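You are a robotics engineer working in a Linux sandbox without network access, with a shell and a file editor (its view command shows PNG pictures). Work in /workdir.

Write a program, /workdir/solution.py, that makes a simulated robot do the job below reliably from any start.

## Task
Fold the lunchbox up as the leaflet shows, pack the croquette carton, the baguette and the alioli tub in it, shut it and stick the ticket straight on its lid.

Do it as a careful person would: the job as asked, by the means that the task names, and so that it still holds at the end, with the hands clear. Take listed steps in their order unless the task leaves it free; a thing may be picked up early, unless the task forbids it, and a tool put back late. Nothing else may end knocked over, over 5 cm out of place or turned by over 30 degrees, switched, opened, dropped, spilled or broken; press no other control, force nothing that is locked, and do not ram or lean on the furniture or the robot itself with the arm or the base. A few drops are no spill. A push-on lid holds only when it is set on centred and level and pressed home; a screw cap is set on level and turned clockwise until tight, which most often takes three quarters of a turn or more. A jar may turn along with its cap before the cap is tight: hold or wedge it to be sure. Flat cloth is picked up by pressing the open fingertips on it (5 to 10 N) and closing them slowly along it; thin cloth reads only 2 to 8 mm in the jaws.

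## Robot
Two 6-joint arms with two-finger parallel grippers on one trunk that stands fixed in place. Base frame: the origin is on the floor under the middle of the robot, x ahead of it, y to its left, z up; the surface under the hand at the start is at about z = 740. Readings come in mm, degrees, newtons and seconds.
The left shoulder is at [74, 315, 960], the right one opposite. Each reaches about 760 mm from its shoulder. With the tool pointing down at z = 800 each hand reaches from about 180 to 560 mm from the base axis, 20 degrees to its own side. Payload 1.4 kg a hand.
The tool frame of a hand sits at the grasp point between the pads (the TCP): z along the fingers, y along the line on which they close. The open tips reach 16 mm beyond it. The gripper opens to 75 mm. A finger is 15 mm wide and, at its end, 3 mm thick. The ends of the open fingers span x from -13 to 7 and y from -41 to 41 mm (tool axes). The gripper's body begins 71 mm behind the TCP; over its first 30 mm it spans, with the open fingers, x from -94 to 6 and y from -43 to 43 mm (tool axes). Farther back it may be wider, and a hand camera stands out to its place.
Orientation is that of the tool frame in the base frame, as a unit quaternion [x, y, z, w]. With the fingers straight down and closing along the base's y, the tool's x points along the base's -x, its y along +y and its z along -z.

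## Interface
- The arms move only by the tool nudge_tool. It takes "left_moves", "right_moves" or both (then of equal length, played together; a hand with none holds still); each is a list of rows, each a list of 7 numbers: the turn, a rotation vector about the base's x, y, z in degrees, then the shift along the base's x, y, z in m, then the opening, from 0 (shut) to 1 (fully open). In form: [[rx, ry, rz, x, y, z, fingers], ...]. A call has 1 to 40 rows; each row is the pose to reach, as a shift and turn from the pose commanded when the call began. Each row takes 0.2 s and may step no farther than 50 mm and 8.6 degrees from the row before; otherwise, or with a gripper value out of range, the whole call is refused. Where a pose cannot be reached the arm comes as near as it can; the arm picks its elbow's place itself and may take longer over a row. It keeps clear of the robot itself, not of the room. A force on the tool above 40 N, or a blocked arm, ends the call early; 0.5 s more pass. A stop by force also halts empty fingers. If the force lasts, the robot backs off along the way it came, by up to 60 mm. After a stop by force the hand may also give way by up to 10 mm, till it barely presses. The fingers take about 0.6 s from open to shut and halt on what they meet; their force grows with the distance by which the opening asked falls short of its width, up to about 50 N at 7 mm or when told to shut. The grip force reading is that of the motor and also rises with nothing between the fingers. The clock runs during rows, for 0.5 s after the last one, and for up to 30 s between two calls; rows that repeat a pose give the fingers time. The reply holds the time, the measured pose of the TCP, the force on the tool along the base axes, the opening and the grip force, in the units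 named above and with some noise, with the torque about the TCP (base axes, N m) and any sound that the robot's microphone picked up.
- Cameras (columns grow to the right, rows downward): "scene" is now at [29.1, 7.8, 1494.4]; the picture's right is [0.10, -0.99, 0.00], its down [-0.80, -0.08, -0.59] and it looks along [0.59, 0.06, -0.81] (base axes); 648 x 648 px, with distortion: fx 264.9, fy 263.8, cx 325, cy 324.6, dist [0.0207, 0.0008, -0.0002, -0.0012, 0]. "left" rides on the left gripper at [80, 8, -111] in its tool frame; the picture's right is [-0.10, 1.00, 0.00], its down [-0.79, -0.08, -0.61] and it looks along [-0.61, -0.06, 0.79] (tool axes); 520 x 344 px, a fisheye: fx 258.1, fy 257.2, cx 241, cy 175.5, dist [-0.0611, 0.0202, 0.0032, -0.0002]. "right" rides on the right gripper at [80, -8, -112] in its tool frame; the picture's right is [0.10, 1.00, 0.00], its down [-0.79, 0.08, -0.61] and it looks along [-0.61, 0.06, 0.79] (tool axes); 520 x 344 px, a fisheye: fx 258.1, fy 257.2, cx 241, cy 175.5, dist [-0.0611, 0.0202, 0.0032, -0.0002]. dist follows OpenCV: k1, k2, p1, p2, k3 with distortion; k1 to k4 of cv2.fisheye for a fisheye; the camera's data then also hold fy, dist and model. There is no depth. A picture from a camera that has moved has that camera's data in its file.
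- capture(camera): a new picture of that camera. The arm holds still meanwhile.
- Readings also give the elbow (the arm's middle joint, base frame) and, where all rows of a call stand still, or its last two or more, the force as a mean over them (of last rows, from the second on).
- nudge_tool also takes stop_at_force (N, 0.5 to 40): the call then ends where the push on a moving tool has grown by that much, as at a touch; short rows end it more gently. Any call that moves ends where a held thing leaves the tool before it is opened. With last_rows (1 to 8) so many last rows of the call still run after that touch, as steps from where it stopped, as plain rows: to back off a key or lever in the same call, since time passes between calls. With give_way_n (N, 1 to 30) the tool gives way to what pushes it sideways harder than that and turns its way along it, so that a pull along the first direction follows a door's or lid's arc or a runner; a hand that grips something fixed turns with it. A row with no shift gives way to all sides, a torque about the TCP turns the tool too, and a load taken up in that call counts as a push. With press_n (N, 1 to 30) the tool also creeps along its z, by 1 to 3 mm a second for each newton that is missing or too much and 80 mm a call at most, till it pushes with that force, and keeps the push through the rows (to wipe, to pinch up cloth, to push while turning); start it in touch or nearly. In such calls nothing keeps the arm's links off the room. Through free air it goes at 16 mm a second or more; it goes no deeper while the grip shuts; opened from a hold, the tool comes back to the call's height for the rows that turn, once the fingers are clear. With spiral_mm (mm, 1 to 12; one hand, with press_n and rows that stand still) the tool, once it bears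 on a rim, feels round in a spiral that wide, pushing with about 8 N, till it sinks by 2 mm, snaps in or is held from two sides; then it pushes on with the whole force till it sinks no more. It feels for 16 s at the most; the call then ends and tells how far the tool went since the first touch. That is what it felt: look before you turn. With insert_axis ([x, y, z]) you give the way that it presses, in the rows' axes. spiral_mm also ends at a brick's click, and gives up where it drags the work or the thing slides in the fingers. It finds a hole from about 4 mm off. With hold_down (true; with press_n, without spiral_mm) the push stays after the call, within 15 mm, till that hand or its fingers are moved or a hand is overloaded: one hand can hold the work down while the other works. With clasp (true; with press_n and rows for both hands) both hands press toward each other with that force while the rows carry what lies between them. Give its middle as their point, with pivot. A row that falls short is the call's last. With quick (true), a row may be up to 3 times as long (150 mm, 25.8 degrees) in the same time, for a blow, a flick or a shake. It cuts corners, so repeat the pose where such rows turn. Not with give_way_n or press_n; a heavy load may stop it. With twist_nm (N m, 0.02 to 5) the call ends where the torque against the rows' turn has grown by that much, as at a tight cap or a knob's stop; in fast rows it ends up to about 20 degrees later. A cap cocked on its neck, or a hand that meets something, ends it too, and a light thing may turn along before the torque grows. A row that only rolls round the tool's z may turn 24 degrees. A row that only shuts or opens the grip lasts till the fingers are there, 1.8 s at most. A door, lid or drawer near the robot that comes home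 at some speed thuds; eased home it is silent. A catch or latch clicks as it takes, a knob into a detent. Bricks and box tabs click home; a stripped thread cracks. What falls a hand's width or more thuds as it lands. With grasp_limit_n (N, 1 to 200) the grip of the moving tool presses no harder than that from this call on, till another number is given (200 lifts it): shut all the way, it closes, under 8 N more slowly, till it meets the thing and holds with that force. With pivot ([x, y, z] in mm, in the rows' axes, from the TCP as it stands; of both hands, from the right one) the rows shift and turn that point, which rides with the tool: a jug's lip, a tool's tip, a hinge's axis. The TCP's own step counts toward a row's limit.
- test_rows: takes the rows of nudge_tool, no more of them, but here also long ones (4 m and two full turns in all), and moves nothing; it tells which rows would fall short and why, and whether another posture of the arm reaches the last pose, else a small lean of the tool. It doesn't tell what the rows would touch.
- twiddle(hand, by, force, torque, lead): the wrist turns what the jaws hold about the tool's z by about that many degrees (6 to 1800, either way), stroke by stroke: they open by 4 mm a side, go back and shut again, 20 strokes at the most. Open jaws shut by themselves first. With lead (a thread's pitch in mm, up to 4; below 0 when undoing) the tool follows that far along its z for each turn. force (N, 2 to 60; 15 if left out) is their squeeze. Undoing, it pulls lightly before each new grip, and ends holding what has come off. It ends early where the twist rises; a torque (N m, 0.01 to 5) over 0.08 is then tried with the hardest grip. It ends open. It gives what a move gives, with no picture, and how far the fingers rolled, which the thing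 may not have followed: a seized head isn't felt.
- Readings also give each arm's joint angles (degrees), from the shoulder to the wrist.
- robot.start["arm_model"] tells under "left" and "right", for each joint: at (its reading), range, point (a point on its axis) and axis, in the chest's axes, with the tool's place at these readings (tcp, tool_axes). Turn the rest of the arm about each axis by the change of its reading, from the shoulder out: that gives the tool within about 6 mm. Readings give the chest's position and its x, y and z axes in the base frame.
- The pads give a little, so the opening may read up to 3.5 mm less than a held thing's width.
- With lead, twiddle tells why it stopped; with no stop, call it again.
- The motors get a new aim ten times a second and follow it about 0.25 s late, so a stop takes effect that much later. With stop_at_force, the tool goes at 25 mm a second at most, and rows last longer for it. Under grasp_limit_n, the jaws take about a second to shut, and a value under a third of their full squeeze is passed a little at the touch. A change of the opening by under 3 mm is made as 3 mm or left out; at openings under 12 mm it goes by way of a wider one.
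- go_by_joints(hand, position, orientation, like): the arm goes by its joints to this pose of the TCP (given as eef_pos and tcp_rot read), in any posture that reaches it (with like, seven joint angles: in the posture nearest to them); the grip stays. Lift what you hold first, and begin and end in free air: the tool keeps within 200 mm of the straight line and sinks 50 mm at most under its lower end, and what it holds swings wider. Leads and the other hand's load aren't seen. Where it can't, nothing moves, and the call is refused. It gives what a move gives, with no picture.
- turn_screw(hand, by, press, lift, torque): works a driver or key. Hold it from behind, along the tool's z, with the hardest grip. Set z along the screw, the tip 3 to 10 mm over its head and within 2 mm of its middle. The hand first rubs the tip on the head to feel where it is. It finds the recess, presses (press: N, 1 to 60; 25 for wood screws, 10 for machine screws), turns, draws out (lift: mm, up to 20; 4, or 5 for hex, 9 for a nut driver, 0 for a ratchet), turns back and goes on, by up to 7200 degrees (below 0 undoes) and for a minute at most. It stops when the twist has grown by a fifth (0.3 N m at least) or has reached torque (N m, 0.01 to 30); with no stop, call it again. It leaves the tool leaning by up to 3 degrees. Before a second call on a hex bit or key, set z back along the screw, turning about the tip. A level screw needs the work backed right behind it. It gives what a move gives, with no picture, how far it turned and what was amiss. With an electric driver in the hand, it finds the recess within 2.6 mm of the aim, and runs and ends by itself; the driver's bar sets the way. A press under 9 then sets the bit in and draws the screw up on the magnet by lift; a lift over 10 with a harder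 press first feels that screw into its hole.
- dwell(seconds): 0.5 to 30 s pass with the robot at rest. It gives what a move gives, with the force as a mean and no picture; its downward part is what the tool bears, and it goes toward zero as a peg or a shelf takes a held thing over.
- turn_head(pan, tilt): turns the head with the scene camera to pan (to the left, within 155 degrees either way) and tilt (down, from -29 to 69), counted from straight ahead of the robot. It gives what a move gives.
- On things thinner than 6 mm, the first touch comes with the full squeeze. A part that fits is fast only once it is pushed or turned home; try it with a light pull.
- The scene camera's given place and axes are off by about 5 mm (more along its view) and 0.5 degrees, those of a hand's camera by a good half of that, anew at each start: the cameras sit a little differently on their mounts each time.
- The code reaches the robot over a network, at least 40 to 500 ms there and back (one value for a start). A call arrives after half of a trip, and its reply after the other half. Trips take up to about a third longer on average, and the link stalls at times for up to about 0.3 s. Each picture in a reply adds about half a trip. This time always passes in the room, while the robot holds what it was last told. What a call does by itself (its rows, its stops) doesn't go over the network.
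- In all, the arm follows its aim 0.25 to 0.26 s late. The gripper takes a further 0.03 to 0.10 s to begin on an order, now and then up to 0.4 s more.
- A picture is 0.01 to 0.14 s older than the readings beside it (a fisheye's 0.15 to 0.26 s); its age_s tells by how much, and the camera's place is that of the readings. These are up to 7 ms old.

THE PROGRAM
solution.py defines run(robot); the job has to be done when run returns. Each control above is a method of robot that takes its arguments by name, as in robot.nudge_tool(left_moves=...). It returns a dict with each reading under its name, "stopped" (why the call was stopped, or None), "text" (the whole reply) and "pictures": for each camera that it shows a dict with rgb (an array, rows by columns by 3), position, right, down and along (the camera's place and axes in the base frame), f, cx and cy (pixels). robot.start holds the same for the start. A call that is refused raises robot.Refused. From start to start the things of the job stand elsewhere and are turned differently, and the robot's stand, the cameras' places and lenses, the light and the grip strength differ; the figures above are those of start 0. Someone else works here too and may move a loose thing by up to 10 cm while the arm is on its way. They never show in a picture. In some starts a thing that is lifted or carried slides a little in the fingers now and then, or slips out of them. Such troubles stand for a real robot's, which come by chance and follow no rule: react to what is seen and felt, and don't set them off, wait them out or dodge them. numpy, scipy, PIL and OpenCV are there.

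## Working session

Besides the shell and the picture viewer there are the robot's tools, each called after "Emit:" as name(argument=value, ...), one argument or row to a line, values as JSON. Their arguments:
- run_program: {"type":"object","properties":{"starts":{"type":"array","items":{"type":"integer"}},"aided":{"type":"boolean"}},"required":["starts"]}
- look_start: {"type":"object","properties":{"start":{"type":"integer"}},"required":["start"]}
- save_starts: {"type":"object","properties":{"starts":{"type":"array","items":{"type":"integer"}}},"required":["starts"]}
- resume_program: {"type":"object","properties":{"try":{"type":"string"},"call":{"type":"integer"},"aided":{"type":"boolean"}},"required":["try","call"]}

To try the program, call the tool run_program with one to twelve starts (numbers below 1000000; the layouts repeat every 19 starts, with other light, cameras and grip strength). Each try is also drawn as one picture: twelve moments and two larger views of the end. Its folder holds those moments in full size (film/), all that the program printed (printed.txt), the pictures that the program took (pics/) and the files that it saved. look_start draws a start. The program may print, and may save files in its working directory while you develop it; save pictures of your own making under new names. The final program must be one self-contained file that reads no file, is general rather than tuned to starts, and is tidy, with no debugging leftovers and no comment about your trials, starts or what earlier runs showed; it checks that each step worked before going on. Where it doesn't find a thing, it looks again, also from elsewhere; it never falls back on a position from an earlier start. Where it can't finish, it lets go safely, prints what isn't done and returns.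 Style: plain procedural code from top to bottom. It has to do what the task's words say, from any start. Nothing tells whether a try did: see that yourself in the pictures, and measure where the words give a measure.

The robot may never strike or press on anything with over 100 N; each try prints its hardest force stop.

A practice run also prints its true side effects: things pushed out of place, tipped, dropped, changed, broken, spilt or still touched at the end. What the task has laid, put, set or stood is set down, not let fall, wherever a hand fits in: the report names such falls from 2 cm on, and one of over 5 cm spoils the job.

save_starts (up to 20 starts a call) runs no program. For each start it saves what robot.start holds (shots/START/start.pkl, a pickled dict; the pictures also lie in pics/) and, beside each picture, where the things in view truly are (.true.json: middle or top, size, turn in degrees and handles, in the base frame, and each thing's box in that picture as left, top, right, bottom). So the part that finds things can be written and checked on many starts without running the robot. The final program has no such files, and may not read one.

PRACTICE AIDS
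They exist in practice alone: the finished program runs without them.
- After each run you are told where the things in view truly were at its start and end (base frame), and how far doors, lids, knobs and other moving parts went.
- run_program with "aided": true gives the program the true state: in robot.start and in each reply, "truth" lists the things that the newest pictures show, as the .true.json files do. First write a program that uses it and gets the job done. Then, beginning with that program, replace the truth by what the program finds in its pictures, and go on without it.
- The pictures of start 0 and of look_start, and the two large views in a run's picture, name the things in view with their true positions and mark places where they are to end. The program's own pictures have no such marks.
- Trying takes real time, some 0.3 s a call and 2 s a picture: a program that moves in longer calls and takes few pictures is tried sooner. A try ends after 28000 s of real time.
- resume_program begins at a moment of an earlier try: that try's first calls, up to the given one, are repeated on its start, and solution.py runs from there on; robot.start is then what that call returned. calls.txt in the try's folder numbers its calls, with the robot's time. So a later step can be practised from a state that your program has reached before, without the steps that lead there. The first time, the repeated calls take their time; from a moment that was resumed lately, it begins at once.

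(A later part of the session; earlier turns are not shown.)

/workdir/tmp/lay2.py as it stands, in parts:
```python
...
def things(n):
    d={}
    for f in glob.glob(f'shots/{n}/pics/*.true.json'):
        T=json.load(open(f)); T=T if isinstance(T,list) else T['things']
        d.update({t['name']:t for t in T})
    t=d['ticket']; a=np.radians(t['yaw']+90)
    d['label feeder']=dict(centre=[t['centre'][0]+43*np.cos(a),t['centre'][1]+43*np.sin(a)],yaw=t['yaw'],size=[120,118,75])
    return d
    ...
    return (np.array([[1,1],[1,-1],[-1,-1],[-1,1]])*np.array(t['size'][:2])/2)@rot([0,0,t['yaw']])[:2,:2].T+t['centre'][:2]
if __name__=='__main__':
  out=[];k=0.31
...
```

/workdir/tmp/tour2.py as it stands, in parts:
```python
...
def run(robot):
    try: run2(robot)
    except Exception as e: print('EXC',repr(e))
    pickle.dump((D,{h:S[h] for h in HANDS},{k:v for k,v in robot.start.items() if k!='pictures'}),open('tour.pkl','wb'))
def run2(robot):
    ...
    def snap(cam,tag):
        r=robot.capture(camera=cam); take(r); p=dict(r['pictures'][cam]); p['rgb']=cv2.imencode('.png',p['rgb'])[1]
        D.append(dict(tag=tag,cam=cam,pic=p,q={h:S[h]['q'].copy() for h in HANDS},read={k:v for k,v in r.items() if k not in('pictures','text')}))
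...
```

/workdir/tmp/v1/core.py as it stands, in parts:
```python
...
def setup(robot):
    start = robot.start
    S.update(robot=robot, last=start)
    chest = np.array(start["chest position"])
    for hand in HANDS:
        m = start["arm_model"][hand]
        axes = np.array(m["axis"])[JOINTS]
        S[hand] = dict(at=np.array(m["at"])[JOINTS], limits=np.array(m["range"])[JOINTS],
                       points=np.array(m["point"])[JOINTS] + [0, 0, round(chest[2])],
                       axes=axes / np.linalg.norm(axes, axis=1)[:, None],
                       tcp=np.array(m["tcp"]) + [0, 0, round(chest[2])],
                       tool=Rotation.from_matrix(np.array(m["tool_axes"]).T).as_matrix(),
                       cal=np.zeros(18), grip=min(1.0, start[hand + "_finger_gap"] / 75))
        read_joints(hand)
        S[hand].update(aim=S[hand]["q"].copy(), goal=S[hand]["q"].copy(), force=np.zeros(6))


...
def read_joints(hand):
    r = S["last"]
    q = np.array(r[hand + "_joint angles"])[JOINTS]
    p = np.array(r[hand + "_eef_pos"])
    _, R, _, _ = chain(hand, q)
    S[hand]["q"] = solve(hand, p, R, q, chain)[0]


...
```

Emit:
run_program(
  starts=[0,1,5,6,13,3],
  aided=true,
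)

```text
start 0: the program ran to its end; ended at 4 s after 2 calls; force stops 0; side effects: none; picture: runs/068_start0/film.png
truly, at the start (base frame, mm): lunchbox middle [313.0, 19.0, 741.0], turned -72.0 degrees; croquette carton middle [469.0, 294.0, 756.0], turned 56.0 degrees; lunchbox inside top [317.0, 20.0, 743.0], turned -72.0 degrees; baguette middle [677.0, 387.0, 755.0], turned -51.0 degrees; alioli tub middle [497.0, 415.0, 762.0], turned 90.0 degrees; ticket middle [498.0, -266.0, 815.0], turned -70.0 degrees; lunchbox right front ear middle [266.0, -131.0, 741.0], turned to -0.0 degrees (shut 90.0, open 0.0); lunchbox front wall middle [225.0, -10.0, 741.0], turned to 0.0 degrees (shut 90.0, open 0.0); lunchbox right outer wall middle [356.0, -109.0, 741.0], turned to 0.0 degrees (shut 90.0, open 0.0); lunchbox right wall top middle [367.0, -142.0, 741.0], turned to 0.0 degrees (shut 90.0, open 0.0); lunchbox right inner wall middle [378.0, -175.0, 741.0], turned to 0.0 degrees (shut 90.0, open 0.0); lunchbox right back ear middle [440.0, -73.0, 741.0], turned to 0.0 degrees (shut 90.0, open 0.0); lunchbox back wall middle [401.0, 48.0, 741.0], turned to -0.0 degrees (shut 90.0, open 0.0); lunchbox left front ear middle [186.0, 111.0, 741.0], turned to -0.0 degrees (shut 90.0, open 0.0); lunchbox left outer wall middle [270.0, 147.0, 741.0], turned to 0.0 degrees (shut 90.0, open 0.0); lunchbox left wall top middle [259.0, 180.0, 741.0], turned to 0.0 degrees (shut 90.0, open 0.0)
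truly, at the end (base frame, mm): lunchbox middle [313.0, 19.0, 741.0], turned -72.0 degrees; croquette carton middle [469.0, 294.0, 756.0], turned 56.0 degrees; lunchbox inside top [317.0, 20.0, 743.0], turned -72.0 degrees; baguette middle [677.0, 387.0, 755.0], turned -51.0 degrees; alioli tub middle [497.0, 415.0, 762.0], turned 90.0 degrees; ticket middle [498.0, -266.0, 815.0], turned -70.0 degrees; lunchbox left inner wall middle [248.0, 213.0, 741.0], turned to 0.0 degrees (shut 90.0, open 0.0); lunchbox left wall top middle [259.0, 180.0, 741.0], turned to 0.0 degrees (shut 90.0, open 0.0); lunchbox right inner wall middle [378.0, -175.0, 741.0], turned to 0.0 degrees (shut 90.0, open 0.0); lunchbox left outer wall middle [270.0, 147.0, 741.0], turned to 0.0 degrees (shut 90.0, open 0.0); lunchbox left back ear middle [360.0, 169.0, 741.0], turned to 0.0 degrees (shut 90.0, open 0.0); lunchbox right front ear middle [266.0, -131.0, 741.0], turned to -0.0 degrees (shut 90.0, open 0.0); lunchbox right wall top middle [367.0, -142.0, 741.0], turned to 0.0 degrees (shut 90.0, open 0.0); label feeder middle [539.0, -251.0, 777.0], turned -70.0 degrees; lunchbox left lid wing middle [452.0, 187.0, 741.0], turned to 0.0 degrees (shut 90.0, open 0.0); lunchbox left front ear middle [186.0, 111.0, 741.0], turned to -0.0 degrees (shut 90.0, open 0.0)
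truly, parts that move: lunchbox right front ear turns from 90 (shut) to 0 (open) degrees: -0 at the start, -0 to -0 on the way, -0 at the end; lunchbox front wall turns from 90 (shut) to 0 (open) degrees: 0 at the start, 0 to 0 on the way, 0 at the end; lunchbox right outer wall turns from 90 (shut) to 0 (open) degrees: 0 at the start, 0 to 0 on the way, 0 at the end; lunchbox right wall top turns from 90 (shut) to 0 (open) degrees: 0 at the start, 0 to 0 on the way, 0 at the end; lunchbox right inner wall turns from 90 (shut) to 0 (open) degrees: 0 at the start, 0 to 0 on the way, 0 at the end; lunchbox right back ear turns from 90 (shut) to 0 (open) degrees: 0 at the start, 0 to 0 on the way, 0 at the end; lunchbox back wall turns from 90 (shut) to 0 (open) degrees: -0 at the start, -0 to -0 on the way, -0 at the end; lunchbox left front ear turns from 90 (shut) to 0 (open) degrees: -0 at the start, -0 to -0 on the way, -0 at the end
EXC KeyError('left_joint angles')

start 1: the program ran to its end; ended at 5 s after 2 calls; force stops 0; side effects: none; picture: runs/068_start1/film.png
truly, at the start (base frame, mm): lunchbox middle [303.0, 20.0, 741.0], turned -99.0 degrees; croquette carton middle [639.0, 238.0, 756.0], turned -94.0 degrees; lunchbox inside top [307.0, 20.0, 743.0], turned -99.0 degrees; baguette middle [487.0, 228.0, 755.0], turned -50.0 degrees; alioli tub middle [265.0, 286.0, 762.0], turned 88.0 degrees; ticket middle [371.0, -409.0, 815.0], turned -100.0 degrees; lunchbox right outer wall middle [282.0, -113.0, 741.0], turned to 0.0 degrees (shut 90.0, open 0.0); lunchbox right front ear middle [193.0, -91.0, 741.0], turned to -0.0 degrees (shut 90.0, open 0.0); lunchbox left outer wall middle [323.0, 154.0, 741.0], turned to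 0.0 degrees (shut 90.0, open 0.0); lunchbox left wall top middle [329.0, 188.0, 741.0], turned to 0.0 degrees (shut 90.0, open 0.0); lunchbox front wall middle [211.0, 35.0, 741.0], turned to 0.0 degrees (shut 90.0, open 0.0); lunchbox right wall top middle [277.0, -147.0, 741.0], turned to 0.0 degrees (shut 90.0, open 0.0); lunchbox left front ear middle [232.0, 160.0, 741.0], turned to -0.0 degrees (shut 90.0, open 0.0); lunchbox left inner wall middle [334.0, 222.0, 741.0], turned to 0.0 degrees (shut 90.0, open 0.0); lunchbox right back ear middle [374.0, -119.0, 741.0], turned to 0.0 degrees (shut 90.0, open 0.0); lunchbox right inner wall middle [272.0, -181.0, 741.0], turned to 0.0 degrees (shut 90.0, open 0.0)
truly, at the end (base frame, mm): lunchbox middle [303.0, 20.0, 741.0], turned -99.0 degrees; croquette carton middle [639.0, 238.0, 756.0], turned -94.0 degrees; lunchbox inside top [307.0, 20.0, 743.0], turned -99.0 degrees; baguette middle [487.0, 228.0, 755.0], turned -50.0 degrees; alioli tub middle [265.0, 286.0, 762.0], turned 88.0 degrees; ticket middle [371.0, -409.0, 815.0], turned -100.0 degrees; label feeder middle [414.0, -417.0, 777.0], turned -100.0 degrees; lunchbox left inner wall middle [334.0, 222.0, 741.0], turned to 0.0 degrees (shut 90.0, open 0.0); lunchbox right inner wall middle [272.0, -181.0, 741.0], turned to 0.0 degrees (shut 90.0, open 0.0); lunchbox left wall top middle [329.0, 188.0, 741.0], turned to 0.0 degrees (shut 90.0, open 0.0); lunchbox left front ear middle [232.0, 160.0, 741.0], turned to -0.0 degrees (shut 90.0, open 0.0); lunchbox right wall top middle [277.0, -147.0, 741.0], turned to 0.0 degrees (shut 90.0, open 0.0); lunchbox left outer wall middle [323.0, 154.0, 741.0], turned to 0.0 degrees (shut 90.0, open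 0.0); lunchbox right outer wall middle [282.0, -113.0, 741.0], turned to 0.0 degrees (shut 90.0, open 0.0); lunchbox right back ear middle [374.0, -119.0, 741.0], turned to 0.0 degrees (shut 90.0, open 0.0); lunchbox left back ear middle [413.0, 132.0, 741.0], turned to 0.0 degrees (shut 90.0, open 0.0)
truly, parts that move: lunchbox right outer wall turns from 90 (shut) to 0 (open) degrees: 0 at the start, 0 to 0 on the way, 0 at the end; lunchbox right front ear turns from 90 (shut) to 0 (open) degrees: -0 at the start, -0 to -0 on the way, -0 at the end; lunchbox left outer wall turns from 90 (shut) to 0 (open) degrees: 0 at the start, 0 to 0 on the way, 0 at the end; lunchbox left wall top turns from 90 (shut) to 0 (open) degrees: 0 at the start, 0 to 0 on the way, 0 at the end; lunchbox front wall turns from 90 (shut) to 0 (open) degrees: 0 at the start, 0 to 0 on the way, 0 at the end; lunchbox right wall top turns from 90 (shut) to 0 (open) degrees: 0 at the start, 0 to 0 on the way, 0 at the end; lunchbox left front ear turns from 90 (shut) to 0 (open) degrees: -0 at the start, -0 to -0 on the way, -0 at the end; lunchbox left inner wall turns from 90 (shut) to 0 (open) degrees: 0 at the start, 0 to 0 on the way, 0 at the end
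EXC KeyError('left_joint angles')

start 5: the program ran to its end; ended at 4 s after 2 calls; force stops 0; side effects: none; picture: runs/068_start5/film.png
truly, at the start (base frame, mm): lunchbox middle [352.0, 15.0, 741.0], turned -94.0 degrees; croquette carton middle [649.0, 225.0, 756.0], turned -86.0 degrees; lunchbox inside top [356.0, 14.0, 743.0], turned -94.0 degrees; baguette middle [661.0, 354.0, 755.0], turned 151.0 degrees; alioli tub middle [465.0, 390.0, 762.0], turned 42.0 degrees; ticket middle [598.0, -298.0, 815.0], turned -98.0 degrees; lunchbox left inner wall middle [365.0, 218.0, 741.0], turned to 0.0 degrees (shut 90.0, open 0.0); lunchbox right front ear middle [252.0, -107.0, 741.0], turned to -0.0 degrees (shut 90.0, open 0.0); lunchbox left wall top middle [363.0, 184.0, 741.0], turned to 0.0 degrees (shut 90.0, open 0.0); lunchbox left outer wall middle [361.0, 149.0, 741.0], turned to 0.0 degrees (shut 90.0, open 0.0); lunchbox front wall middle [260.0, 21.0, 741.0], turned to 0.0 degrees (shut 90.0, open 0.0); lunchbox right outer wall middle [343.0, -120.0, 741.0], turned to 0.0 degrees (shut 90.0, open 0.0); lunchbox right wall top middle [341.0, -155.0, 741.0], turned to 0.0 degrees (shut 90.0, open 0.0); lunchbox left back ear middle [452.0, 136.0, 741.0], turned to 0.0 degrees (shut 90.0, open 0.0); lunchbox left front ear middle [269.0, 148.0, 741.0], turned to -0.0 degrees (shut 90.0, open 0.0); lunchbox right inner wall middle [339.0, -189.0, 741.0], turned to 0.0 degrees (shut 90.0, open 0.0)
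truly, at the end (base frame, mm): lunchbox middle [352.0, 15.0, 741.0], turned -94.0 degrees; croquette carton middle [649.0, 225.0, 756.0], turned -86.0 degrees; lunchbox inside top [356.0, 14.0, 743.0], turned -94.0 degrees; baguette middle [661.0, 354.0, 755.0], turned 151.0 degrees; alioli tub middle [465.0, 390.0, 762.0], turned 42.0 degrees; ticket middle [598.0, -298.0, 815.0], turned -98.0 degrees; lunchbox left inner wall middle [365.0, 218.0, 741.0], turned to 0.0 degrees (shut 90.0, open 0.0); lunchbox right inner wall middle [339.0, -189.0, 741.0], turned to 0.0 degrees (shut 90.0, open 0.0); lunchbox left wall top middle [363.0, 184.0, 741.0], turned to 0.0 degrees (shut 90.0, open 0.0); lunchbox left front ear middle [269.0, 148.0, 741.0], turned to -0.0 degrees (shut 90.0, open 0.0); lunchbox right wall top middle [341.0, -155.0, 741.0], turned to 0.0 degrees (shut 90.0, open 0.0); lunchbox left outer wall middle [361.0, 149.0, 741.0], turned to 0.0 degrees (shut 90.0, open 0.0); lunchbox right front ear middle [252.0, -107.0, 741.0], turned to -0.0 degrees (shut 90.0, open 0.0); lunchbox right outer wall middle [343.0, -120.0, 741.0], turned to 0.0 degrees (shut 90.0, open 0.0); lunchbox right back ear middle [435.0, -118.0, 741.0], turned to 0.0 degrees (shut 90.0, open 0.0); lunchbox left back ear middle [452.0, 136.0, 741.0], turned to 0.0 degrees (shut 90.0, open 0.0)
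truly, parts that move: lunchbox left inner wall turns from 90 (shut) to 0 (open) degrees: 0 at the start, 0 to 0 on the way, 0 at the end; lunchbox right front ear turns from 90 (shut) to 0 (open) degrees: -0 at the start, -0 to -0 on the way, -0 at the end; lunchbox left wall top turns from 90 (shut) to 0 (open) degrees: 0 at the start, 0 to 0 on the way, 0 at the end; lunchbox left outer wall turns from 90 (shut) to 0 (open) degrees: 0 at the start, 0 to 0 on the way, 0 at the end; lunchbox front wall turns from 90 (shut) to 0 (open) degrees: 0 at the start, 0 to 0 on the way, 0 at the end; lunchbox right outer wall turns from 90 (shut) to 0 (open) degrees: 0 at the start, 0 to 0 on the way, 0 at the end; lunchbox right wall top turns from 90 (shut) to 0 (open) degrees: 0 at the start, 0 to 0 on the way, 0 at the end; lunchbox left back ear turns from 90 (shut) to 0 (open) degrees: 0 at the start, 0 to 0 on the way, 0 at the end
EXC KeyError('left_joint angles')

start 6: the program ran to its end; ended at 3 s after 2 calls; force stops 0; side effects: none; picture: runs/068_start6/film.png
truly, at the start (base frame, mm): lunchbox middle [313.0, -139.0, 741.0], turned -78.0 degrees; croquette carton middle [693.0, 183.0, 756.0], turned -104.0 degrees; lunchbox inside top [317.0, -138.0, 743.0], turned -78.0 degrees; baguette middle [461.0, 197.0, 755.0], turned -85.0 degrees; alioli tub middle [425.0, 331.0, 762.0], turned 35.0 degrees; ticket middle [395.0, -450.0, 815.0], turned -113.0 degrees; lunchbox front wall middle [222.0, -158.0, 741.0], turned to 0.0 degrees (shut 90.0, open 0.0); lunchbox back wall middle [404.0, -120.0, 741.0], turned to -0.0 degrees (shut 90.0, open 0.0); lunchbox left outer wall middle [286.0, -7.0, 741.0], turned to 0.0 degrees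 (shut 90.0, open 0.0); lunchbox right outer wall middle [341.0, -271.0, 741.0], turned to 0.0 degrees (shut 90.0, open 0.0); lunchbox left front ear middle [198.0, -33.0, 741.0], turned to -0.0 degrees (shut 90.0, open 0.0); lunchbox left back ear middle [377.0, 4.0, 741.0], turned to 0.0 degrees (shut 90.0, open 0.0); lunchbox left wall top middle [279.0, 27.0, 741.0], turned to 0.0 degrees (shut 90.0, open 0.0); lunchbox right front ear middle [249.0, -282.0, 741.0], turned to -0.0 degrees (shut 90.0, open 0.0); lunchbox right back ear middle [429.0, -245.0, 741.0], turned to 0.0 degrees (shut 90.0, open 0.0); lunchbox right wall top middle [348.0, -305.0, 741.0], turned to 0.0 degrees (shut 90.0, open 0.0)
truly, at the end (base frame, mm): lunchbox middle [313.0, -139.0, 741.0], turned -78.0 degrees; croquette carton middle [693.0, 183.0, 756.0], turned -104.0 degrees; lunchbox inside top [317.0, -138.0, 743.0], turned -78.0 degrees; baguette middle [461.0, 197.0, 755.0], turned -85.0 degrees; alioli tub middle [425.0, 331.0, 762.0], turned 35.0 degrees; ticket middle [395.0, -450.0, 815.0], turned -113.0 degrees; lunchbox right inner wall middle [355.0, -339.0, 741.0], turned to 0.0 degrees (shut 90.0, open 0.0); label feeder middle [435.0, -467.0, 777.0], turned -113.0 degrees; lunchbox right front ear middle [249.0, -282.0, 741.0], turned to -0.0 degrees (shut 90.0, open 0.0); lunchbox right wall top middle [348.0, -305.0, 741.0], turned to 0.0 degrees (shut 90.0, open 0.0); lunchbox right outer wall middle [341.0, -271.0, 741.0], turned to 0.0 degrees (shut 90.0, open 0.0); lunchbox right back ear middle [429.0, -245.0, 741.0], turned to 0.0 degrees (shut 90.0, open 0.0); lunchbox front wall middle [222.0, -158.0, 741.0], turned to 0.0 degrees (shut 90.0, open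 0.0); lunchbox right lid wing middle [518.0, -215.0, 741.0], turned to 0.0 degrees (shut 90.0, open 0.0); lunchbox back wall middle [404.0, -120.0, 741.0], turned to -0.0 degrees (shut 90.0, open 0.0)
truly, parts that move: lunchbox front wall turns from 90 (shut) to 0 (open) degrees: 0 at the start, 0 to 0 on the way, 0 at the end; lunchbox back wall turns from 90 (shut) to 0 (open) degrees: -0 at the start, -0 to -0 on the way, -0 at the end; lunchbox left outer wall turns from 90 (shut) to 0 (open) degrees: 0 at the start, 0 to 0 on the way, 0 at the end; lunchbox right outer wall turns from 90 (shut) to 0 (open) degrees: 0 at the start, 0 to 0 on the way, 0 at the end; lunchbox left front ear turns from 90 (shut) to 0 (open) degrees: -0 at the start, -0 to -0 on the way, -0 at the end; lunchbox left back ear turns from 90 (shut) to 0 (open) degrees: 0 at the start, 0 to 0 on the way, 0 at the end; lunchbox left wall top turns from 90 (shut) to 0 (open) degrees: 0 at the start, 0 to 0 on the way, 0 at the end; lunchbox right front ear turns from 90 (shut) to 0 (open) degrees: -0 at the start, -0 to -0 on the way, -0 at the end
EXC KeyError('left_joint angles')

start 13: the program ran to its end; ended at 4 s after 2 calls; force stops 0; side effects: none; picture: runs/068_start13/film.png
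truly, at the start (base frame, mm): lunchbox middle [439.0, -112.0, 741.0], turned -116.0 degrees; croquette carton middle [623.0, 165.0, 756.0], turned -178.0 degrees; lunchbox inside top [443.0, -114.0, 743.0], turned -116.0 degrees; baguette middle [639.0, 89.0, 755.0], turned 174.0 degrees; alioli tub middle [430.0, 330.0, 762.0], turned 98.0 degrees; ticket middle [528.0, -492.0, 815.0], turned -66.0 degrees; lunchbox left front ear middle [414.0, 43.0, 741.0], turned to -0.0 degrees (shut 90.0, open 0.0); lunchbox right front ear middle [300.0, -185.0, 741.0], turned to -0.0 degrees (shut 90.0, open 0.0); lunchbox front wall middle [356.0, -71.0, 741.0], turned to 0.0 degrees (shut 90.0, open 0.0); lunchbox right outer wall middle [379.0, -233.0, 741.0], turned to 0.0 degrees (shut 90.0, open 0.0); lunchbox right wall top middle [364.0, -264.0, 741.0], turned to 0.0 degrees (shut 90.0, open 0.0); lunchbox right inner wall middle [348.0, -295.0, 741.0], turned to 0.0 degrees (shut 90.0, open 0.0); lunchbox left outer wall middle [499.0, 9.0, 741.0], turned to 0.0 degrees (shut 90.0, open 0.0); lunchbox left wall top middle [515.0, 40.0, 741.0], turned to 0.0 degrees (shut 90.0, open 0.0); lunchbox left inner wall middle [530.0, 71.0, 741.0], turned to 0.0 degrees (shut 90.0, open 0.0); lunchbox right back ear middle [465.0, -267.0, 741.0], turned to 0.0 degrees (shut 90.0, open 0.0)
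truly, at the end (base frame, mm): lunchbox middle [439.0, -112.0, 741.0], turned -116.0 degrees; croquette carton middle [623.0, 165.0, 756.0], turned -178.0 degrees; lunchbox inside top [443.0, -114.0, 743.0], turned -116.0 degrees; baguette middle [639.0, 89.0, 755.0], turned 174.0 degrees; alioli tub middle [430.0, 330.0, 762.0], turned 98.0 degrees; ticket middle [528.0, -492.0, 815.0], turned -66.0 degrees; lunchbox right inner wall middle [348.0, -295.0, 741.0], turned to 0.0 degrees (shut 90.0, open 0.0); lunchbox right wall top middle [364.0, -264.0, 741.0], turned to 0.0 degrees (shut 90.0, open 0.0); lunchbox right outer wall middle [379.0, -233.0, 741.0], turned to 0.0 degrees (shut 90.0, open 0.0); lunchbox right front ear middle [300.0, -185.0, 741.0], turned to -0.0 degrees (shut 90.0, open 0.0); lunchbox right back ear middle [465.0, -267.0, 741.0], turned to 0.0 degrees (shut 90.0, open 0.0); label feeder middle [567.0, -474.0, 777.0], turned -66.0 degrees; lunchbox right lid wing middle [554.0, -298.0, 741.0], turned to 0.0 degrees (shut 90.0, open 0.0); lunchbox front wall middle [356.0, -71.0, 741.0], turned to 0.0 degrees (shut 90.0, open 0.0)
truly, parts that move: lunchbox left front ear turns from 90 (shut) to 0 (open) degrees: -0 at the start, -0 to -0 on the way, -0 at the end; lunchbox right front ear turns from 90 (shut) to 0 (open) degrees: -0 at the start, -0 to -0 on the way, -0 at the end; lunchbox front wall turns from 90 (shut) to 0 (open) degrees: 0 at the start, 0 to 0 on the way, 0 at the end; lunchbox right outer wall turns from 90 (shut) to 0 (open) degrees: 0 at the start, 0 to 0 on the way, 0 at the end; lunchbox right wall top turns from 90 (shut) to 0 (open) degrees: 0 at the start, 0 to 0 on the way, 0 at the end; lunchbox right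 inner wall turns from 90 (shut) to 0 (open) degrees: 0 at the start, 0 to 0 on the way, 0 at the end; lunchbox left outer wall turns from 90 (shut) to 0 (open) degrees: 0 at the start, 0 to 0 on the way, 0 at the end; lunchbox left wall top turns from 90 (shut) to 0 (open) degrees: 0 at the start, 0 to 0 on the way, 0 at the end
EXC KeyError('left_joint angles')

start 3: the program ran to its end; ended at 4 s after 2 calls; force stops 0; side effects: none; picture: runs/068_start3/film.png
truly, at the start (base frame, mm): lunchbox middle [347.0, 22.0, 741.0], turned -98.0 degrees; croquette carton middle [558.0, 348.0, 756.0], turned -30.0 degrees; lunchbox inside top [351.0, 22.0, 743.0], turned -98.0 degrees; baguette middle [303.0, 404.0, 755.0], turned -124.0 degrees; alioli tub middle [431.0, 369.0, 762.0], turned 38.0 degrees; ticket middle [405.0, -327.0, 815.0], turned -75.0 degrees; lunchbox front wall middle [255.0, 35.0, 741.0], turned to 0.0 degrees (shut 90.0, open 0.0); lunchbox right front ear middle [238.0, -91.0, 741.0], turned to -0.0 degrees (shut 90.0, open 0.0); lunchbox left inner wall middle [375.0, 225.0, 741.0], turned to 0.0 degrees (shut 90.0, open 0.0); lunchbox left front ear middle [273.0, 161.0, 741.0], turned to -0.0 degrees (shut 90.0, open 0.0); lunchbox left wall top middle [370.0, 191.0, 741.0], turned to 0.0 degrees (shut 90.0, open 0.0); lunchbox right outer wall middle [328.0, -111.0, 741.0], turned to 0.0 degrees (shut 90.0, open 0.0); lunchbox left outer wall middle [365.0, 156.0, 741.0], turned to 0.0 degrees (shut 90.0, open 0.0); lunchbox right wall top middle [323.0, -146.0, 741.0], turned to 0.0 degrees (shut 90.0, open 0.0); lunchbox back wall middle [439.0, 10.0, 741.0], turned to -0.0 degrees (shut 90.0, open 0.0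); lunchbox right inner wall middle [319.0, -180.0, 741.0], turned to 0.0 degrees (shut 90.0, open 0.0)
truly, at the end (base frame, mm): lunchbox middle [347.0, 22.0, 741.0], turned -98.0 degrees; croquette carton middle [558.0, 348.0, 756.0], turned -30.0 degrees; lunchbox inside top [351.0, 22.0, 743.0], turned -98.0 degrees; baguette middle [303.0, 404.0, 755.0], turned -124.0 degrees; alioli tub middle [431.0, 369.0, 762.0], turned 38.0 degrees; ticket middle [405.0, -327.0, 815.0], turned -75.0 degrees; label feeder middle [446.0, -316.0, 777.0], turned -75.0 degrees; lunchbox left inner wall middle [375.0, 225.0, 741.0], turned to 0.0 degrees (shut 90.0, open 0.0); lunchbox right inner wall middle [319.0, -180.0, 741.0], turned to 0.0 degrees (shut 90.0, open 0.0); lunchbox left wall top middle [370.0, 191.0, 741.0], turned to 0.0 degrees (shut 90.0, open 0.0); lunchbox left front ear middle [273.0, 161.0, 741.0], turned to -0.0 degrees (shut 90.0, open 0.0); lunchbox right wall top middle [323.0, -146.0, 741.0], turned to 0.0 degrees (shut 90.0, open 0.0); lunchbox left outer wall middle [365.0, 156.0, 741.0], turned to 0.0 degrees (shut 90.0, open 0.0); lunchbox right outer wall middle [328.0, -111.0, 741.0], turned to 0.0 degrees (shut 90.0, open 0.0); lunchbox right front ear middle [238.0, -91.0, 741.0], turned to -0.0 degrees (shut 90.0, open 0.0); lunchbox right back ear middle [420.0, -116.0, 741.0], turned to 0.0 degrees (shut 90.0, open 0.0)
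truly, parts that move: lunchbox front wall turns from 90 (shut) to 0 (open) degrees: 0 at the start, 0 to 0 on the way, 0 at the end; lunchbox right front ear turns from 90 (shut) to 0 (open) degrees: -0 at the start, -0 to -0 on the way, -0 at the end; lunchbox left inner wall turns from 90 (shut) to 0 (open) degrees: 0 at the start, 0 to 0 on the way, 0 at the end; lunchbox left front ear turns from 90 (shut) to 0 (open) degrees: -0 at the start, -0 to -0 on the way, -0 at the end; lunchbox left wall top turns from 90 (shut) to 0 (open) degrees: 0 at the start, 0 to 0 on the way, 0 at the end; lunchbox right outer wall turns from 90 (shut) to 0 (open) degrees: 0 at the start, 0 to 0 on the way, 0 at the end; lunchbox left outer wall turns from 90 (shut) to 0 (open) degrees: 0 at the start, 0 to 0 on the way, 0 at the end; lunchbox right wall top turns from 90 (shut) to 0 (open) degrees: 0 at the start, 0 to 0 on the way, 0 at the end
EXC KeyError('left_joint angles')
```

```bash
cd /workdir && sed -i 's/r=robot.capture(camera=cam); take(r); p=/r=robot.capture(camera=cam); p=/' tmp/tour2.py && cat core.py model.py tmp/tour2.py > solution.py
cat > tmp/mock.py <<'E'
import pickle,numpy as np
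K={}; exec(open('tmp/v1/core.py').read(),K)
class Mock:
    class Refused(Exception): pass
    def __init__(s,n):
        s.start=pickle.load(open(f'shots/{n}/start.pkl','rb'))
        import json,glob
        d={}
        for f in glob.glob(f'shots/{n}/pics/*.true.json'):
            T=json.load(open(f)); T=T if isinstance(T,list) else T['things']; d.update({t['name']:t for t in T})
        s.start['truth']=list(d.values())
        K['setup'](s); s.q={h:K['S'][h]['q'].copy() for h in K['HANDS']}; s.g={h:1 for h in s.q}; s.t=0
    def reply(s):
        r={k:v for k,v in s.start.items() if k not in('pictures','arm_model')}; r.update(time=s.t,text='',stopped=None)
        for h,q in s.q.items():
            r[h+'_joint angles']=[q[0],q[1],0,*q[2:]]; r[h+'_eef_pos']=list(K['chain'](h,q)[0]); r[h+'_finger_gap']=75*s.g[h]
        return r
    def nudge_tool(s,**k):
        for h in s.q:
            if h+'_moves' in k:
                p,R=K['chain'](h,s.q[h])[:2]; n=len(k[h+'_moves'])
                for r in k[h+'_moves']:
                    s.q[h]=K['solve'](h,p+1000*np.array(r[3:6]),K['rot'](r[:3])@R,s.q[h],K['chain'])[0]; s.g[h]=r[6]
        s.t+=0.2*n+0.8; return s.reply()
    def go_by_joints(s,**k): return s.reply()
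    def capture(s,camera): return dict(pictures={camera:s.start['pictures'][camera]},text='',truth=s.start['truth'])
if __name__=='__main__':
    import sys; G={}; exec(open('solution.py').read(),G)
    for n in sys.argv[1:]: m=Mock(int(n)); G['run'](m); print(n,m.t)
E
python3 tmp/mock.py 0 1 5 6 13 3 2>&1 | grep -v -e after -e joints | cut -c1-150; rm -f tour.pkl
```

```text
   >> 4.0 
   >> 7.0 
   >> 9.6 
   >> 11.6 
   >> 13.8 
   >> 16.200000000000003 
   >> 18.800000000000004 
   >> 21.400000000000006 
   >> 24.400000000000006 
   >> 30.000000000000007 
   >> 32.60000000000001 
   >> 35.20000000000001 
   >> 38.60000000000001 
   >> 41.400000000000006 
   >> 45.60000000000001 
   >> 48.60000000000001 
   >> 51.80000000000001 
   >> 54.80000000000001 
   >> 57.80000000000001 
   >> 61.20000000000001 
   >> 63.60000000000001 
   >> 65.2 
   >> 69.60000000000001 
   >> 71.60000000000001 
   >> 73.60000000000001 
   >> 75.80000000000001 
   >> 80.00000000000001 
   >> 82.00000000000001 
   >> 84.00000000000001 
   >> 86.20000000000002 
   >> 90.40000000000002 
   >> 92.40000000000002 
   >> 94.60000000000002 
   >> 97.00000000000003 
   >> 101.40000000000003 
   >> 103.40000000000003 
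   >> 105.40000000000003 
   >> 107.80000000000004 
   >> 114.20000000000005 
   >> 116.20000000000005 
   >> 118.20000000000005 
   >> 120.40000000000005 
   >> 124.60000000000005 
   >> 126.60000000000005 
   >> 128.60000000000005 
   >> 131.00000000000006 
   >> 138.20000000000005 
   >> 142.20000000000005 
   >> 144.60000000000005 
   >> 146.60000000000005 
   >> 148.80000000000004 
   >> 151.20000000000005 
   >> 153.80000000000004 
   >> 156.40000000000003 
   >> 159.40000000000003 
   >> 165.00000000000003 
   >> 167.60000000000002 
   >> 170.20000000000002 
   >> 173.60000000000002 
   >> 176.40000000000003 
   >> 180.60000000000002 
   >> 183.60000000000002 
   >> 186.8 
   >> 189.8 
   >> 192.8 
   >> 196.20000000000002 
   >> 198.60000000000002 
   >> 200.20000000000002 
   >> 204.8 
   >> 206.8 
   >> 208.8 
   >> 211.20000000000002 
   >> 215.4 
   >> 217.4 
   >> 219.4 
   >> 221.8 
   >> 226.0 
   >> 228.2 
   >> 230.39999999999998 
   >> 232.79999999999998 
   >> 237.2 
   >> 239.2 
   >> 241.2 
   >> 243.6 
   >> 249.79999999999998 
   >> 251.79999999999998 
   >> 253.79999999999998 
   >> 256.2 
   >> 260.4 
   >> 262.4 
   >> 264.59999999999997 
   >> 266.99999999999994 
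   >> 273.79999999999995 
   >> 276.99999999999994 
normal [-0. -0.  0. -0.  0. -0.] 276.99999999999994
   >> 280.59999999999997 
[301.5 -99.3 849.7]
through [-0. -0.  0. -0.  0. -0.] 280.59999999999997
   >> 282.79999999999995 
short [ 0. -0.  0. -0.  0.  0.] 282.79999999999995
   >> 282.79999999999995 
   >> 284.79999999999995 
   >> 286.79999999999995 
   >> 286.79999999999995 
   >> 288.79999999999995 
   >> 290.79999999999995 
   >> 291.99999999999994 
stop [ 21.9 -18.   27.3 -18.2  19.8  18.9] 291.99999999999994
0 291.99999999999994
   >> 4.2 
   >> 7.2 
   >> 9.8 
   >> 11.8 
   >> 14.0 
   >> 16.4 
   >> 19.0 
   >> 21.6 
   >> 24.6 
   >> 30.200000000000003 
   >> 32.800000000000004 
   >> 35.400000000000006 
   >> 38.800000000000004 
   >> 41.6 
   >> 45.800000000000004 
   >> 48.800000000000004 
   >> 52.00000000000001 
   >> 55.00000000000001 
   >> 58.00000000000001 
   >> 61.400000000000006 
   >> 63.800000000000004 
   >> 65.4 
   >> 70.0 
   >> 72.0 
   >> 74.0 
   >> 76.2 
   >> 80.4 
   >> 82.4 
   >> 84.4 
   >> 86.80000000000001 
   >> 91.00000000000001 
   >> 93.00000000000001 
   >> 95.20000000000002 
   >> 97.60000000000002 
   >> 102.00000000000003 
   >> 104.00000000000003 
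   >> 106.00000000000003 
   >> 108.40000000000003 
   >> 114.60000000000004 
   >> 116.60000000000004 
   >> 118.60000000000004 
   >> 120.80000000000004 
   >> 125.00000000000004 
   >> 127.00000000000004 
   >> 129.00000000000006 
   >> 131.40000000000006 
   >> 138.60000000000005 
   >> 142.60000000000005 
   >> 145.00000000000006 
   >> 147.00000000000006 
   >> 149.20000000000005 
   >> 151.60000000000005 
   >> 154.20000000000005 
   >> 156.80000000000004 
   >> 159.80000000000004 
   >> 165.40000000000003 
   >> 168.00000000000003 
   >> 170.60000000000002 
   >> 174.00000000000003 
   >> 176.80000000000004 
   >> 181.00000000000003 
   >> 184.00000000000003 
   >> 187.20000000000002 
   >> 190.20000000000002 
   >> 193.20000000000002 
   >> 196.60000000000002 
   >> 199.00000000000003 
   >> 200.60000000000002 
   >> 205.20000000000002 
   >> 207.20000000000002 
   >> 209.20000000000002 
   >> 211.60000000000002 
   >> 215.8 
   >> 217.8 
   >> 219.8 
   >> 222.0 
   >> 226.2 
   >> 228.2 
   >> 230.39999999999998 
   >> 232.79999999999998 
   >> 237.2 
   >> 239.2 
   >> 241.2 
   >> 243.6 
   >> 249.79999999999998 
   >> 251.79999999999998 
   >> 253.79999999999998 
   >> 255.99999999999997 
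   >> 260.2 
   >> 262.2 
   >> 264.2 
   >> 266.59999999999997 
   >> 273.59999999999997 
   >> 276.79999999999995 
normal [-0. -0.  0. -0.  0. -0.] 276.79999999999995
   >> 280.4 
[301.5 -99.3 849.7]
through [-0. -0.  0. -0.  0. -0.] 280.4
   >> 282.59999999999997 
short [ 0. -0.  0.  0.  0.  0.] 282.59999999999997
   >> 282.59999999999997 
   >> 284.59999999999997 
   >> 286.59999999999997 
   >> 286.59999999999997 
   >> 288.59999999999997 
   >> 290.59999999999997 
   >> 291.79999999999995 
stop [ 21.9 -18.   27.3 -18.2  19.8  18.9] 291.79999999999995
1 291.79999999999995
   >> 4.2 
   >> 7.2 
   >> 9.8 
   >> 11.8 
   >> 14.0 
   >> 16.4 
   >> 19.0 
   >> 21.6 
   >> 24.6 
   >> 30.200000000000003 
   >> 32.800000000000004 
   >> 35.400000000000006 
   >> 38.800000000000004 
   >> 41.6 
   >> 45.800000000000004 
   >> 48.800000000000004 
   >> 52.00000000000001 
   >> 55.00000000000001 
   >> 58.00000000000001 
   >> 61.400000000000006 
   >> 63.800000000000004 
   >> 65.4 
   >> 70.0 
   >> 72.0 
   >> 74.0 
   >> 76.4 
   >> 80.60000000000001 
   >> 82.60000000000001 
   >> 84.60000000000001 
   >> 87.00000000000001 
   >> 91.20000000000002 
   >> 93.40000000000002 
   >> 95.60000000000002 
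   >> 98.00000000000003 
   >> 102.40000000000003 
   >> 104.40000000000003 
   >> 106.40000000000003 
   >> 108.80000000000004 
   >> 115.00000000000004 
   >> 117.00000000000004 
   >> 119.00000000000004 
   >> 121.40000000000005 
   >> 125.60000000000005 
   >> 127.60000000000005 
   >> 129.80000000000004 
   >> 132.20000000000005 
   >> 139.40000000000003 
   >> 143.40000000000003 
   >> 145.80000000000004 
   >> 147.80000000000004 
   >> 150.00000000000003 
   >> 152.40000000000003 
   >> 155.00000000000003 
   >> 157.60000000000002 
   >> 160.60000000000002 
   >> 166.20000000000002 
   >> 168.8 
   >> 171.4 
   >> 174.8 
   >> 177.60000000000002 
   >> 181.8 
   >> 184.8 
   >> 188.0 
   >> 191.0 
   >> 194.0 
   >> 197.4 
   >> 199.8 
   >> 201.4 
   >> 206.0 
   >> 208.0 
   >> 210.0 
   >> 212.4 
   >> 216.8 
   >> 218.8 
   >> 220.8 
   >> 223.20000000000002 
   >> 227.4 
   >> 229.6 
   >> 231.79999999999998 
   >> 234.2 
   >> 240.79999999999998 
   >> 242.79999999999998 
   >> 244.79999999999998 
   >> 247.2 
   >> 251.39999999999998 
   >> 253.39999999999998 
   >> 255.59999999999997 
   >> 257.99999999999994 
   >> 264.59999999999997 
   >> 267.79999999999995 
normal [ 0. -0.  0. -0.  0.  0.] 267.79999999999995
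   >> 271.4 
[301.5 -99.3 849.7]
through [ 0. -0.  0. -0.  0. -0.] 271.4
   >> 273.59999999999997 
short [ 0. -0.  0. -0.  0.  0.] 273.59999999999997
   >> 273.59999999999997 
   >> 275.59999999999997 
   >> 277.59999999999997 
   >> 277.59999999999997 
   >> 279.59999999999997 
   >> 281.59999999999997 
   >> 282.79999999999995 
stop [ 21.9 -18.   27.3 -18.3  19.8  18.9] 282.79999999999995
5 282.79999999999995
   >> 2.6 
   >> 6.800000000000001 
   >> 9.200000000000001 
   >> 11.200000000000001 
   >> 13.400000000000002 
   >> 15.800000000000002 
   >> 18.400000000000002 
   >> 21.000000000000004 
   >> 24.000000000000004 
   >> 29.600000000000005 
   >> 32.2 
   >> 34.800000000000004 
   >> 38.2 
   >> 41.0 
   >> 45.2 
   >> 48.2 
   >> 51.400000000000006 
   >> 54.400000000000006 
   >> 57.400000000000006 
   >> 60.800000000000004 
   >> 63.2 
   >> 64.8 
   >> 69.39999999999999 
   >> 71.39999999999999 
   >> 73.39999999999999 
   >> 75.8 
   >> 80.2 
   >> 82.4 
   >> 84.60000000000001 
   >> 87.00000000000001 
   >> 93.60000000000001 
   >> 95.80000000000001 
   >> 98.00000000000001 
   >> 100.40000000000002 
   >> 104.60000000000002 
   >> 106.80000000000003 
   >> 109.00000000000003 
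   >> 111.40000000000003 
   >> 119.00000000000003 
   >> 122.80000000000003 
   >> 125.40000000000002 
   >> 127.40000000000002 
   >> 129.60000000000002 
   >> 132.00000000000003 
   >> 134.60000000000002 
   >> 137.20000000000002 
   >> 140.20000000000002 
   >> 145.8 
   >> 148.4 
   >> 151.0 
   >> 154.4 
   >> 157.20000000000002 
   >> 161.4 
   >> 164.4 
   >> 167.6 
   >> 170.6 
   >> 173.6 
   >> 177.0 
   >> 179.4 
   >> 181.0 
   >> 185.2 
   >> 187.2 
   >> 189.2 
   >> 191.39999999999998 
   >> 195.59999999999997 
   >> 197.59999999999997 
   >> 199.59999999999997 
   >> 201.79999999999995 
   >> 205.99999999999994 
   >> 207.99999999999994 
   >> 209.99999999999994 
   >> 212.39999999999995 
   >> 216.79999999999995 
   >> 218.79999999999995 
   >> 220.79999999999995 
   >> 222.99999999999994 
   >> 229.19999999999993 
   >> 231.19999999999993 
   >> 233.19999999999993 
   >> 235.39999999999992 
   >> 239.5999999999999 
   >> 241.5999999999999 
   >> 243.5999999999999 
   >> 245.7999999999999 
   >> 252.5999999999999 
   >> 255.7999999999999 
normal [ 0. -0.  0.  0.  0.  0.] 255.7999999999999
   >> 259.3999999999999 
[301.5 -99.3 849.8]
through [ 0. -0.  0.  0. -0.  0.] 259.3999999999999
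   >> 261.5999999999999 
short [ 0. -0.  0.  0.  0.  0.] 261.5999999999999
   >> 261.5999999999999 
   >> 263.5999999999999 
   >> 265.5999999999999 
   >> 265.5999999999999 
   >> 267.5999999999999 
   >> 269.5999999999999 
   >> 270.7999999999999 
stop [ 21.9 -18.1  27.3 -18.2  19.8  19. ] 270.7999999999999
6 270.7999999999999
   >> 3.4000000000000004 
   >> 8.0 
   >> 10.6 
   >> 12.6 
   >> 14.8 
   >> 17.200000000000003 
   >> 19.800000000000004 
   >> 22.400000000000006 
   >> 25.400000000000006 
   >> 31.000000000000007 
   >> 33.60000000000001 
   >> 36.20000000000001 
   >> 39.60000000000001 
   >> 42.400000000000006 
   >> 46.60000000000001 
   >> 49.60000000000001 
   >> 52.80000000000001 
   >> 55.80000000000001 
   >> 58.80000000000001 
   >> 62.20000000000001 
   >> 64.60000000000001 
   >> 66.2 
   >> 72.60000000000001 
   >> 74.80000000000001 
   >> 77.00000000000001 
   >> 79.40000000000002 
   >> 86.00000000000001 
   >> 89.60000000000001 
   >> 92.2 
   >> 94.2 
   >> 96.4 
   >> 98.80000000000001 
   >> 101.4 
   >> 104.0 
   >> 107.0 
   >> 112.6 
   >> 115.19999999999999 
   >> 117.79999999999998 
   >> 121.19999999999999 
   >> 123.99999999999999 
   >> 128.2 
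   >> 131.2 
   >> 134.39999999999998 
   >> 137.39999999999998 
   >> 140.39999999999998 
   >> 143.79999999999998 
   >> 146.2 
   >> 147.79999999999998 
   >> 152.2 
   >> 154.2 
   >> 156.2 
   >> 158.39999999999998 
   >> 162.59999999999997 
   >> 164.59999999999997 
   >> 166.59999999999997 
   >> 168.79999999999995 
   >> 172.99999999999994 
   >> 174.99999999999994 
   >> 177.19999999999993 
   >> 179.59999999999994 
   >> 183.99999999999994 
   >> 185.99999999999994 
   >> 187.99999999999994 
   >> 190.39999999999995 
   >> 196.79999999999995 
   >> 198.79999999999995 
   >> 200.79999999999995 
   >> 202.99999999999994 
   >> 207.19999999999993 
   >> 209.19999999999993 
   >> 211.19999999999993 
   >> 213.59999999999994 
   >> 219.59999999999994 
   >> 222.79999999999993 
normal [ 0. -0.  0. -0.  0.  0.] 222.79999999999993
   >> 226.39999999999992 
[301.5 -99.3 849.7]
through [ 0. -0.  0. -0.  0.  0.] 226.39999999999992
   >> 228.5999999999999 
short [ 0. -0.  0.  0.  0.  0.] 228.5999999999999
   >> 228.5999999999999 
   >> 230.5999999999999 
   >> 232.5999999999999 
   >> 232.5999999999999 
   >> 234.5999999999999 
   >> 236.5999999999999 
   >> 237.7999999999999 
stop [ 21.9 -18.   27.3 -18.2  19.8  18.9] 237.7999999999999
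13 237.7999999999999
   >> 4.4 
   >> 7.4 
   >> 10.0 
   >> 12.0 
   >> 14.2 
   >> 16.6 
   >> 19.200000000000003 
   >> 21.800000000000004 
   >> 24.800000000000004 
   >> 30.400000000000006 
   >> 33.00000000000001 
   >> 35.60000000000001 
   >> 39.00000000000001 
   >> 41.800000000000004 
   >> 46.00000000000001 
   >> 49.00000000000001 
   >> 52.20000000000001 
   >> 55.20000000000001 
   >> 58.20000000000001 
   >> 61.60000000000001 
   >> 64.00000000000001 
   >> 65.60000000000001 
   >> 70.2 
   >> 72.2 
   >> 74.2 
   >> 76.60000000000001 
   >> 80.80000000000001 
   >> 82.80000000000001 
   >> 84.80000000000001 
   >> 87.20000000000002 
   >> 91.40000000000002 
   >> 93.60000000000002 
   >> 95.80000000000003 
   >> 98.20000000000003 
   >> 102.60000000000004 
   >> 104.60000000000004 
   >> 106.60000000000004 
   >> 109.00000000000004 
   >> 115.20000000000005 
   >> 117.20000000000005 
   >> 119.20000000000005 
   >> 121.40000000000005 
   >> 125.60000000000005 
   >> 127.60000000000005 
   >> 129.80000000000004 
   >> 132.20000000000005 
   >> 139.20000000000005 
   >> 143.40000000000003 
   >> 145.80000000000004 
   >> 147.80000000000004 
   >> 150.00000000000003 
   >> 152.40000000000003 
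   >> 155.00000000000003 
   >> 157.60000000000002 
   >> 160.60000000000002 
   >> 166.20000000000002 
   >> 168.8 
   >> 171.4 
   >> 174.8 
   >> 177.60000000000002 
   >> 181.8 
   >> 184.8 
   >> 188.0 
   >> 191.0 
   >> 194.0 
   >> 197.4 
   >> 199.8 
   >> 201.4 
   >> 206.0 
   >> 208.0 
   >> 210.0 
   >> 212.4 
   >> 216.8 
   >> 218.8 
   >> 220.8 
   >> 223.20000000000002 
   >> 227.4 
   >> 229.6 
   >> 231.79999999999998 
   >> 234.2 
   >> 240.79999999999998 
   >> 242.79999999999998 
   >> 244.79999999999998 
   >> 247.2 
   >> 251.39999999999998 
   >> 253.39999999999998 
   >> 255.59999999999997 
   >> 257.99999999999994 
   >> 264.99999999999994 
   >> 268.19999999999993 
normal [ 0. -0.  0. -0.  0.  0.] 268.19999999999993
   >> 271.79999999999995 
[301.5 -99.3 849.7]
through [ 0. -0.  0. -0.  0. -0.] 271.79999999999995
   >> 273.99999999999994 
short [ 0. -0.  0. -0.  0.  0.] 273.99999999999994
   >> 273.99999999999994 
   >> 275.99999999999994 
   >> 277.99999999999994 
   >> 277.99999999999994 
   >> 279.99999999999994 
   >> 281.99999999999994 
   >> 283.19999999999993 
stop [ 21.8 -18.   27.3 -18.3  19.8  18.9] 283.19999999999993
3 283.19999999999993
```

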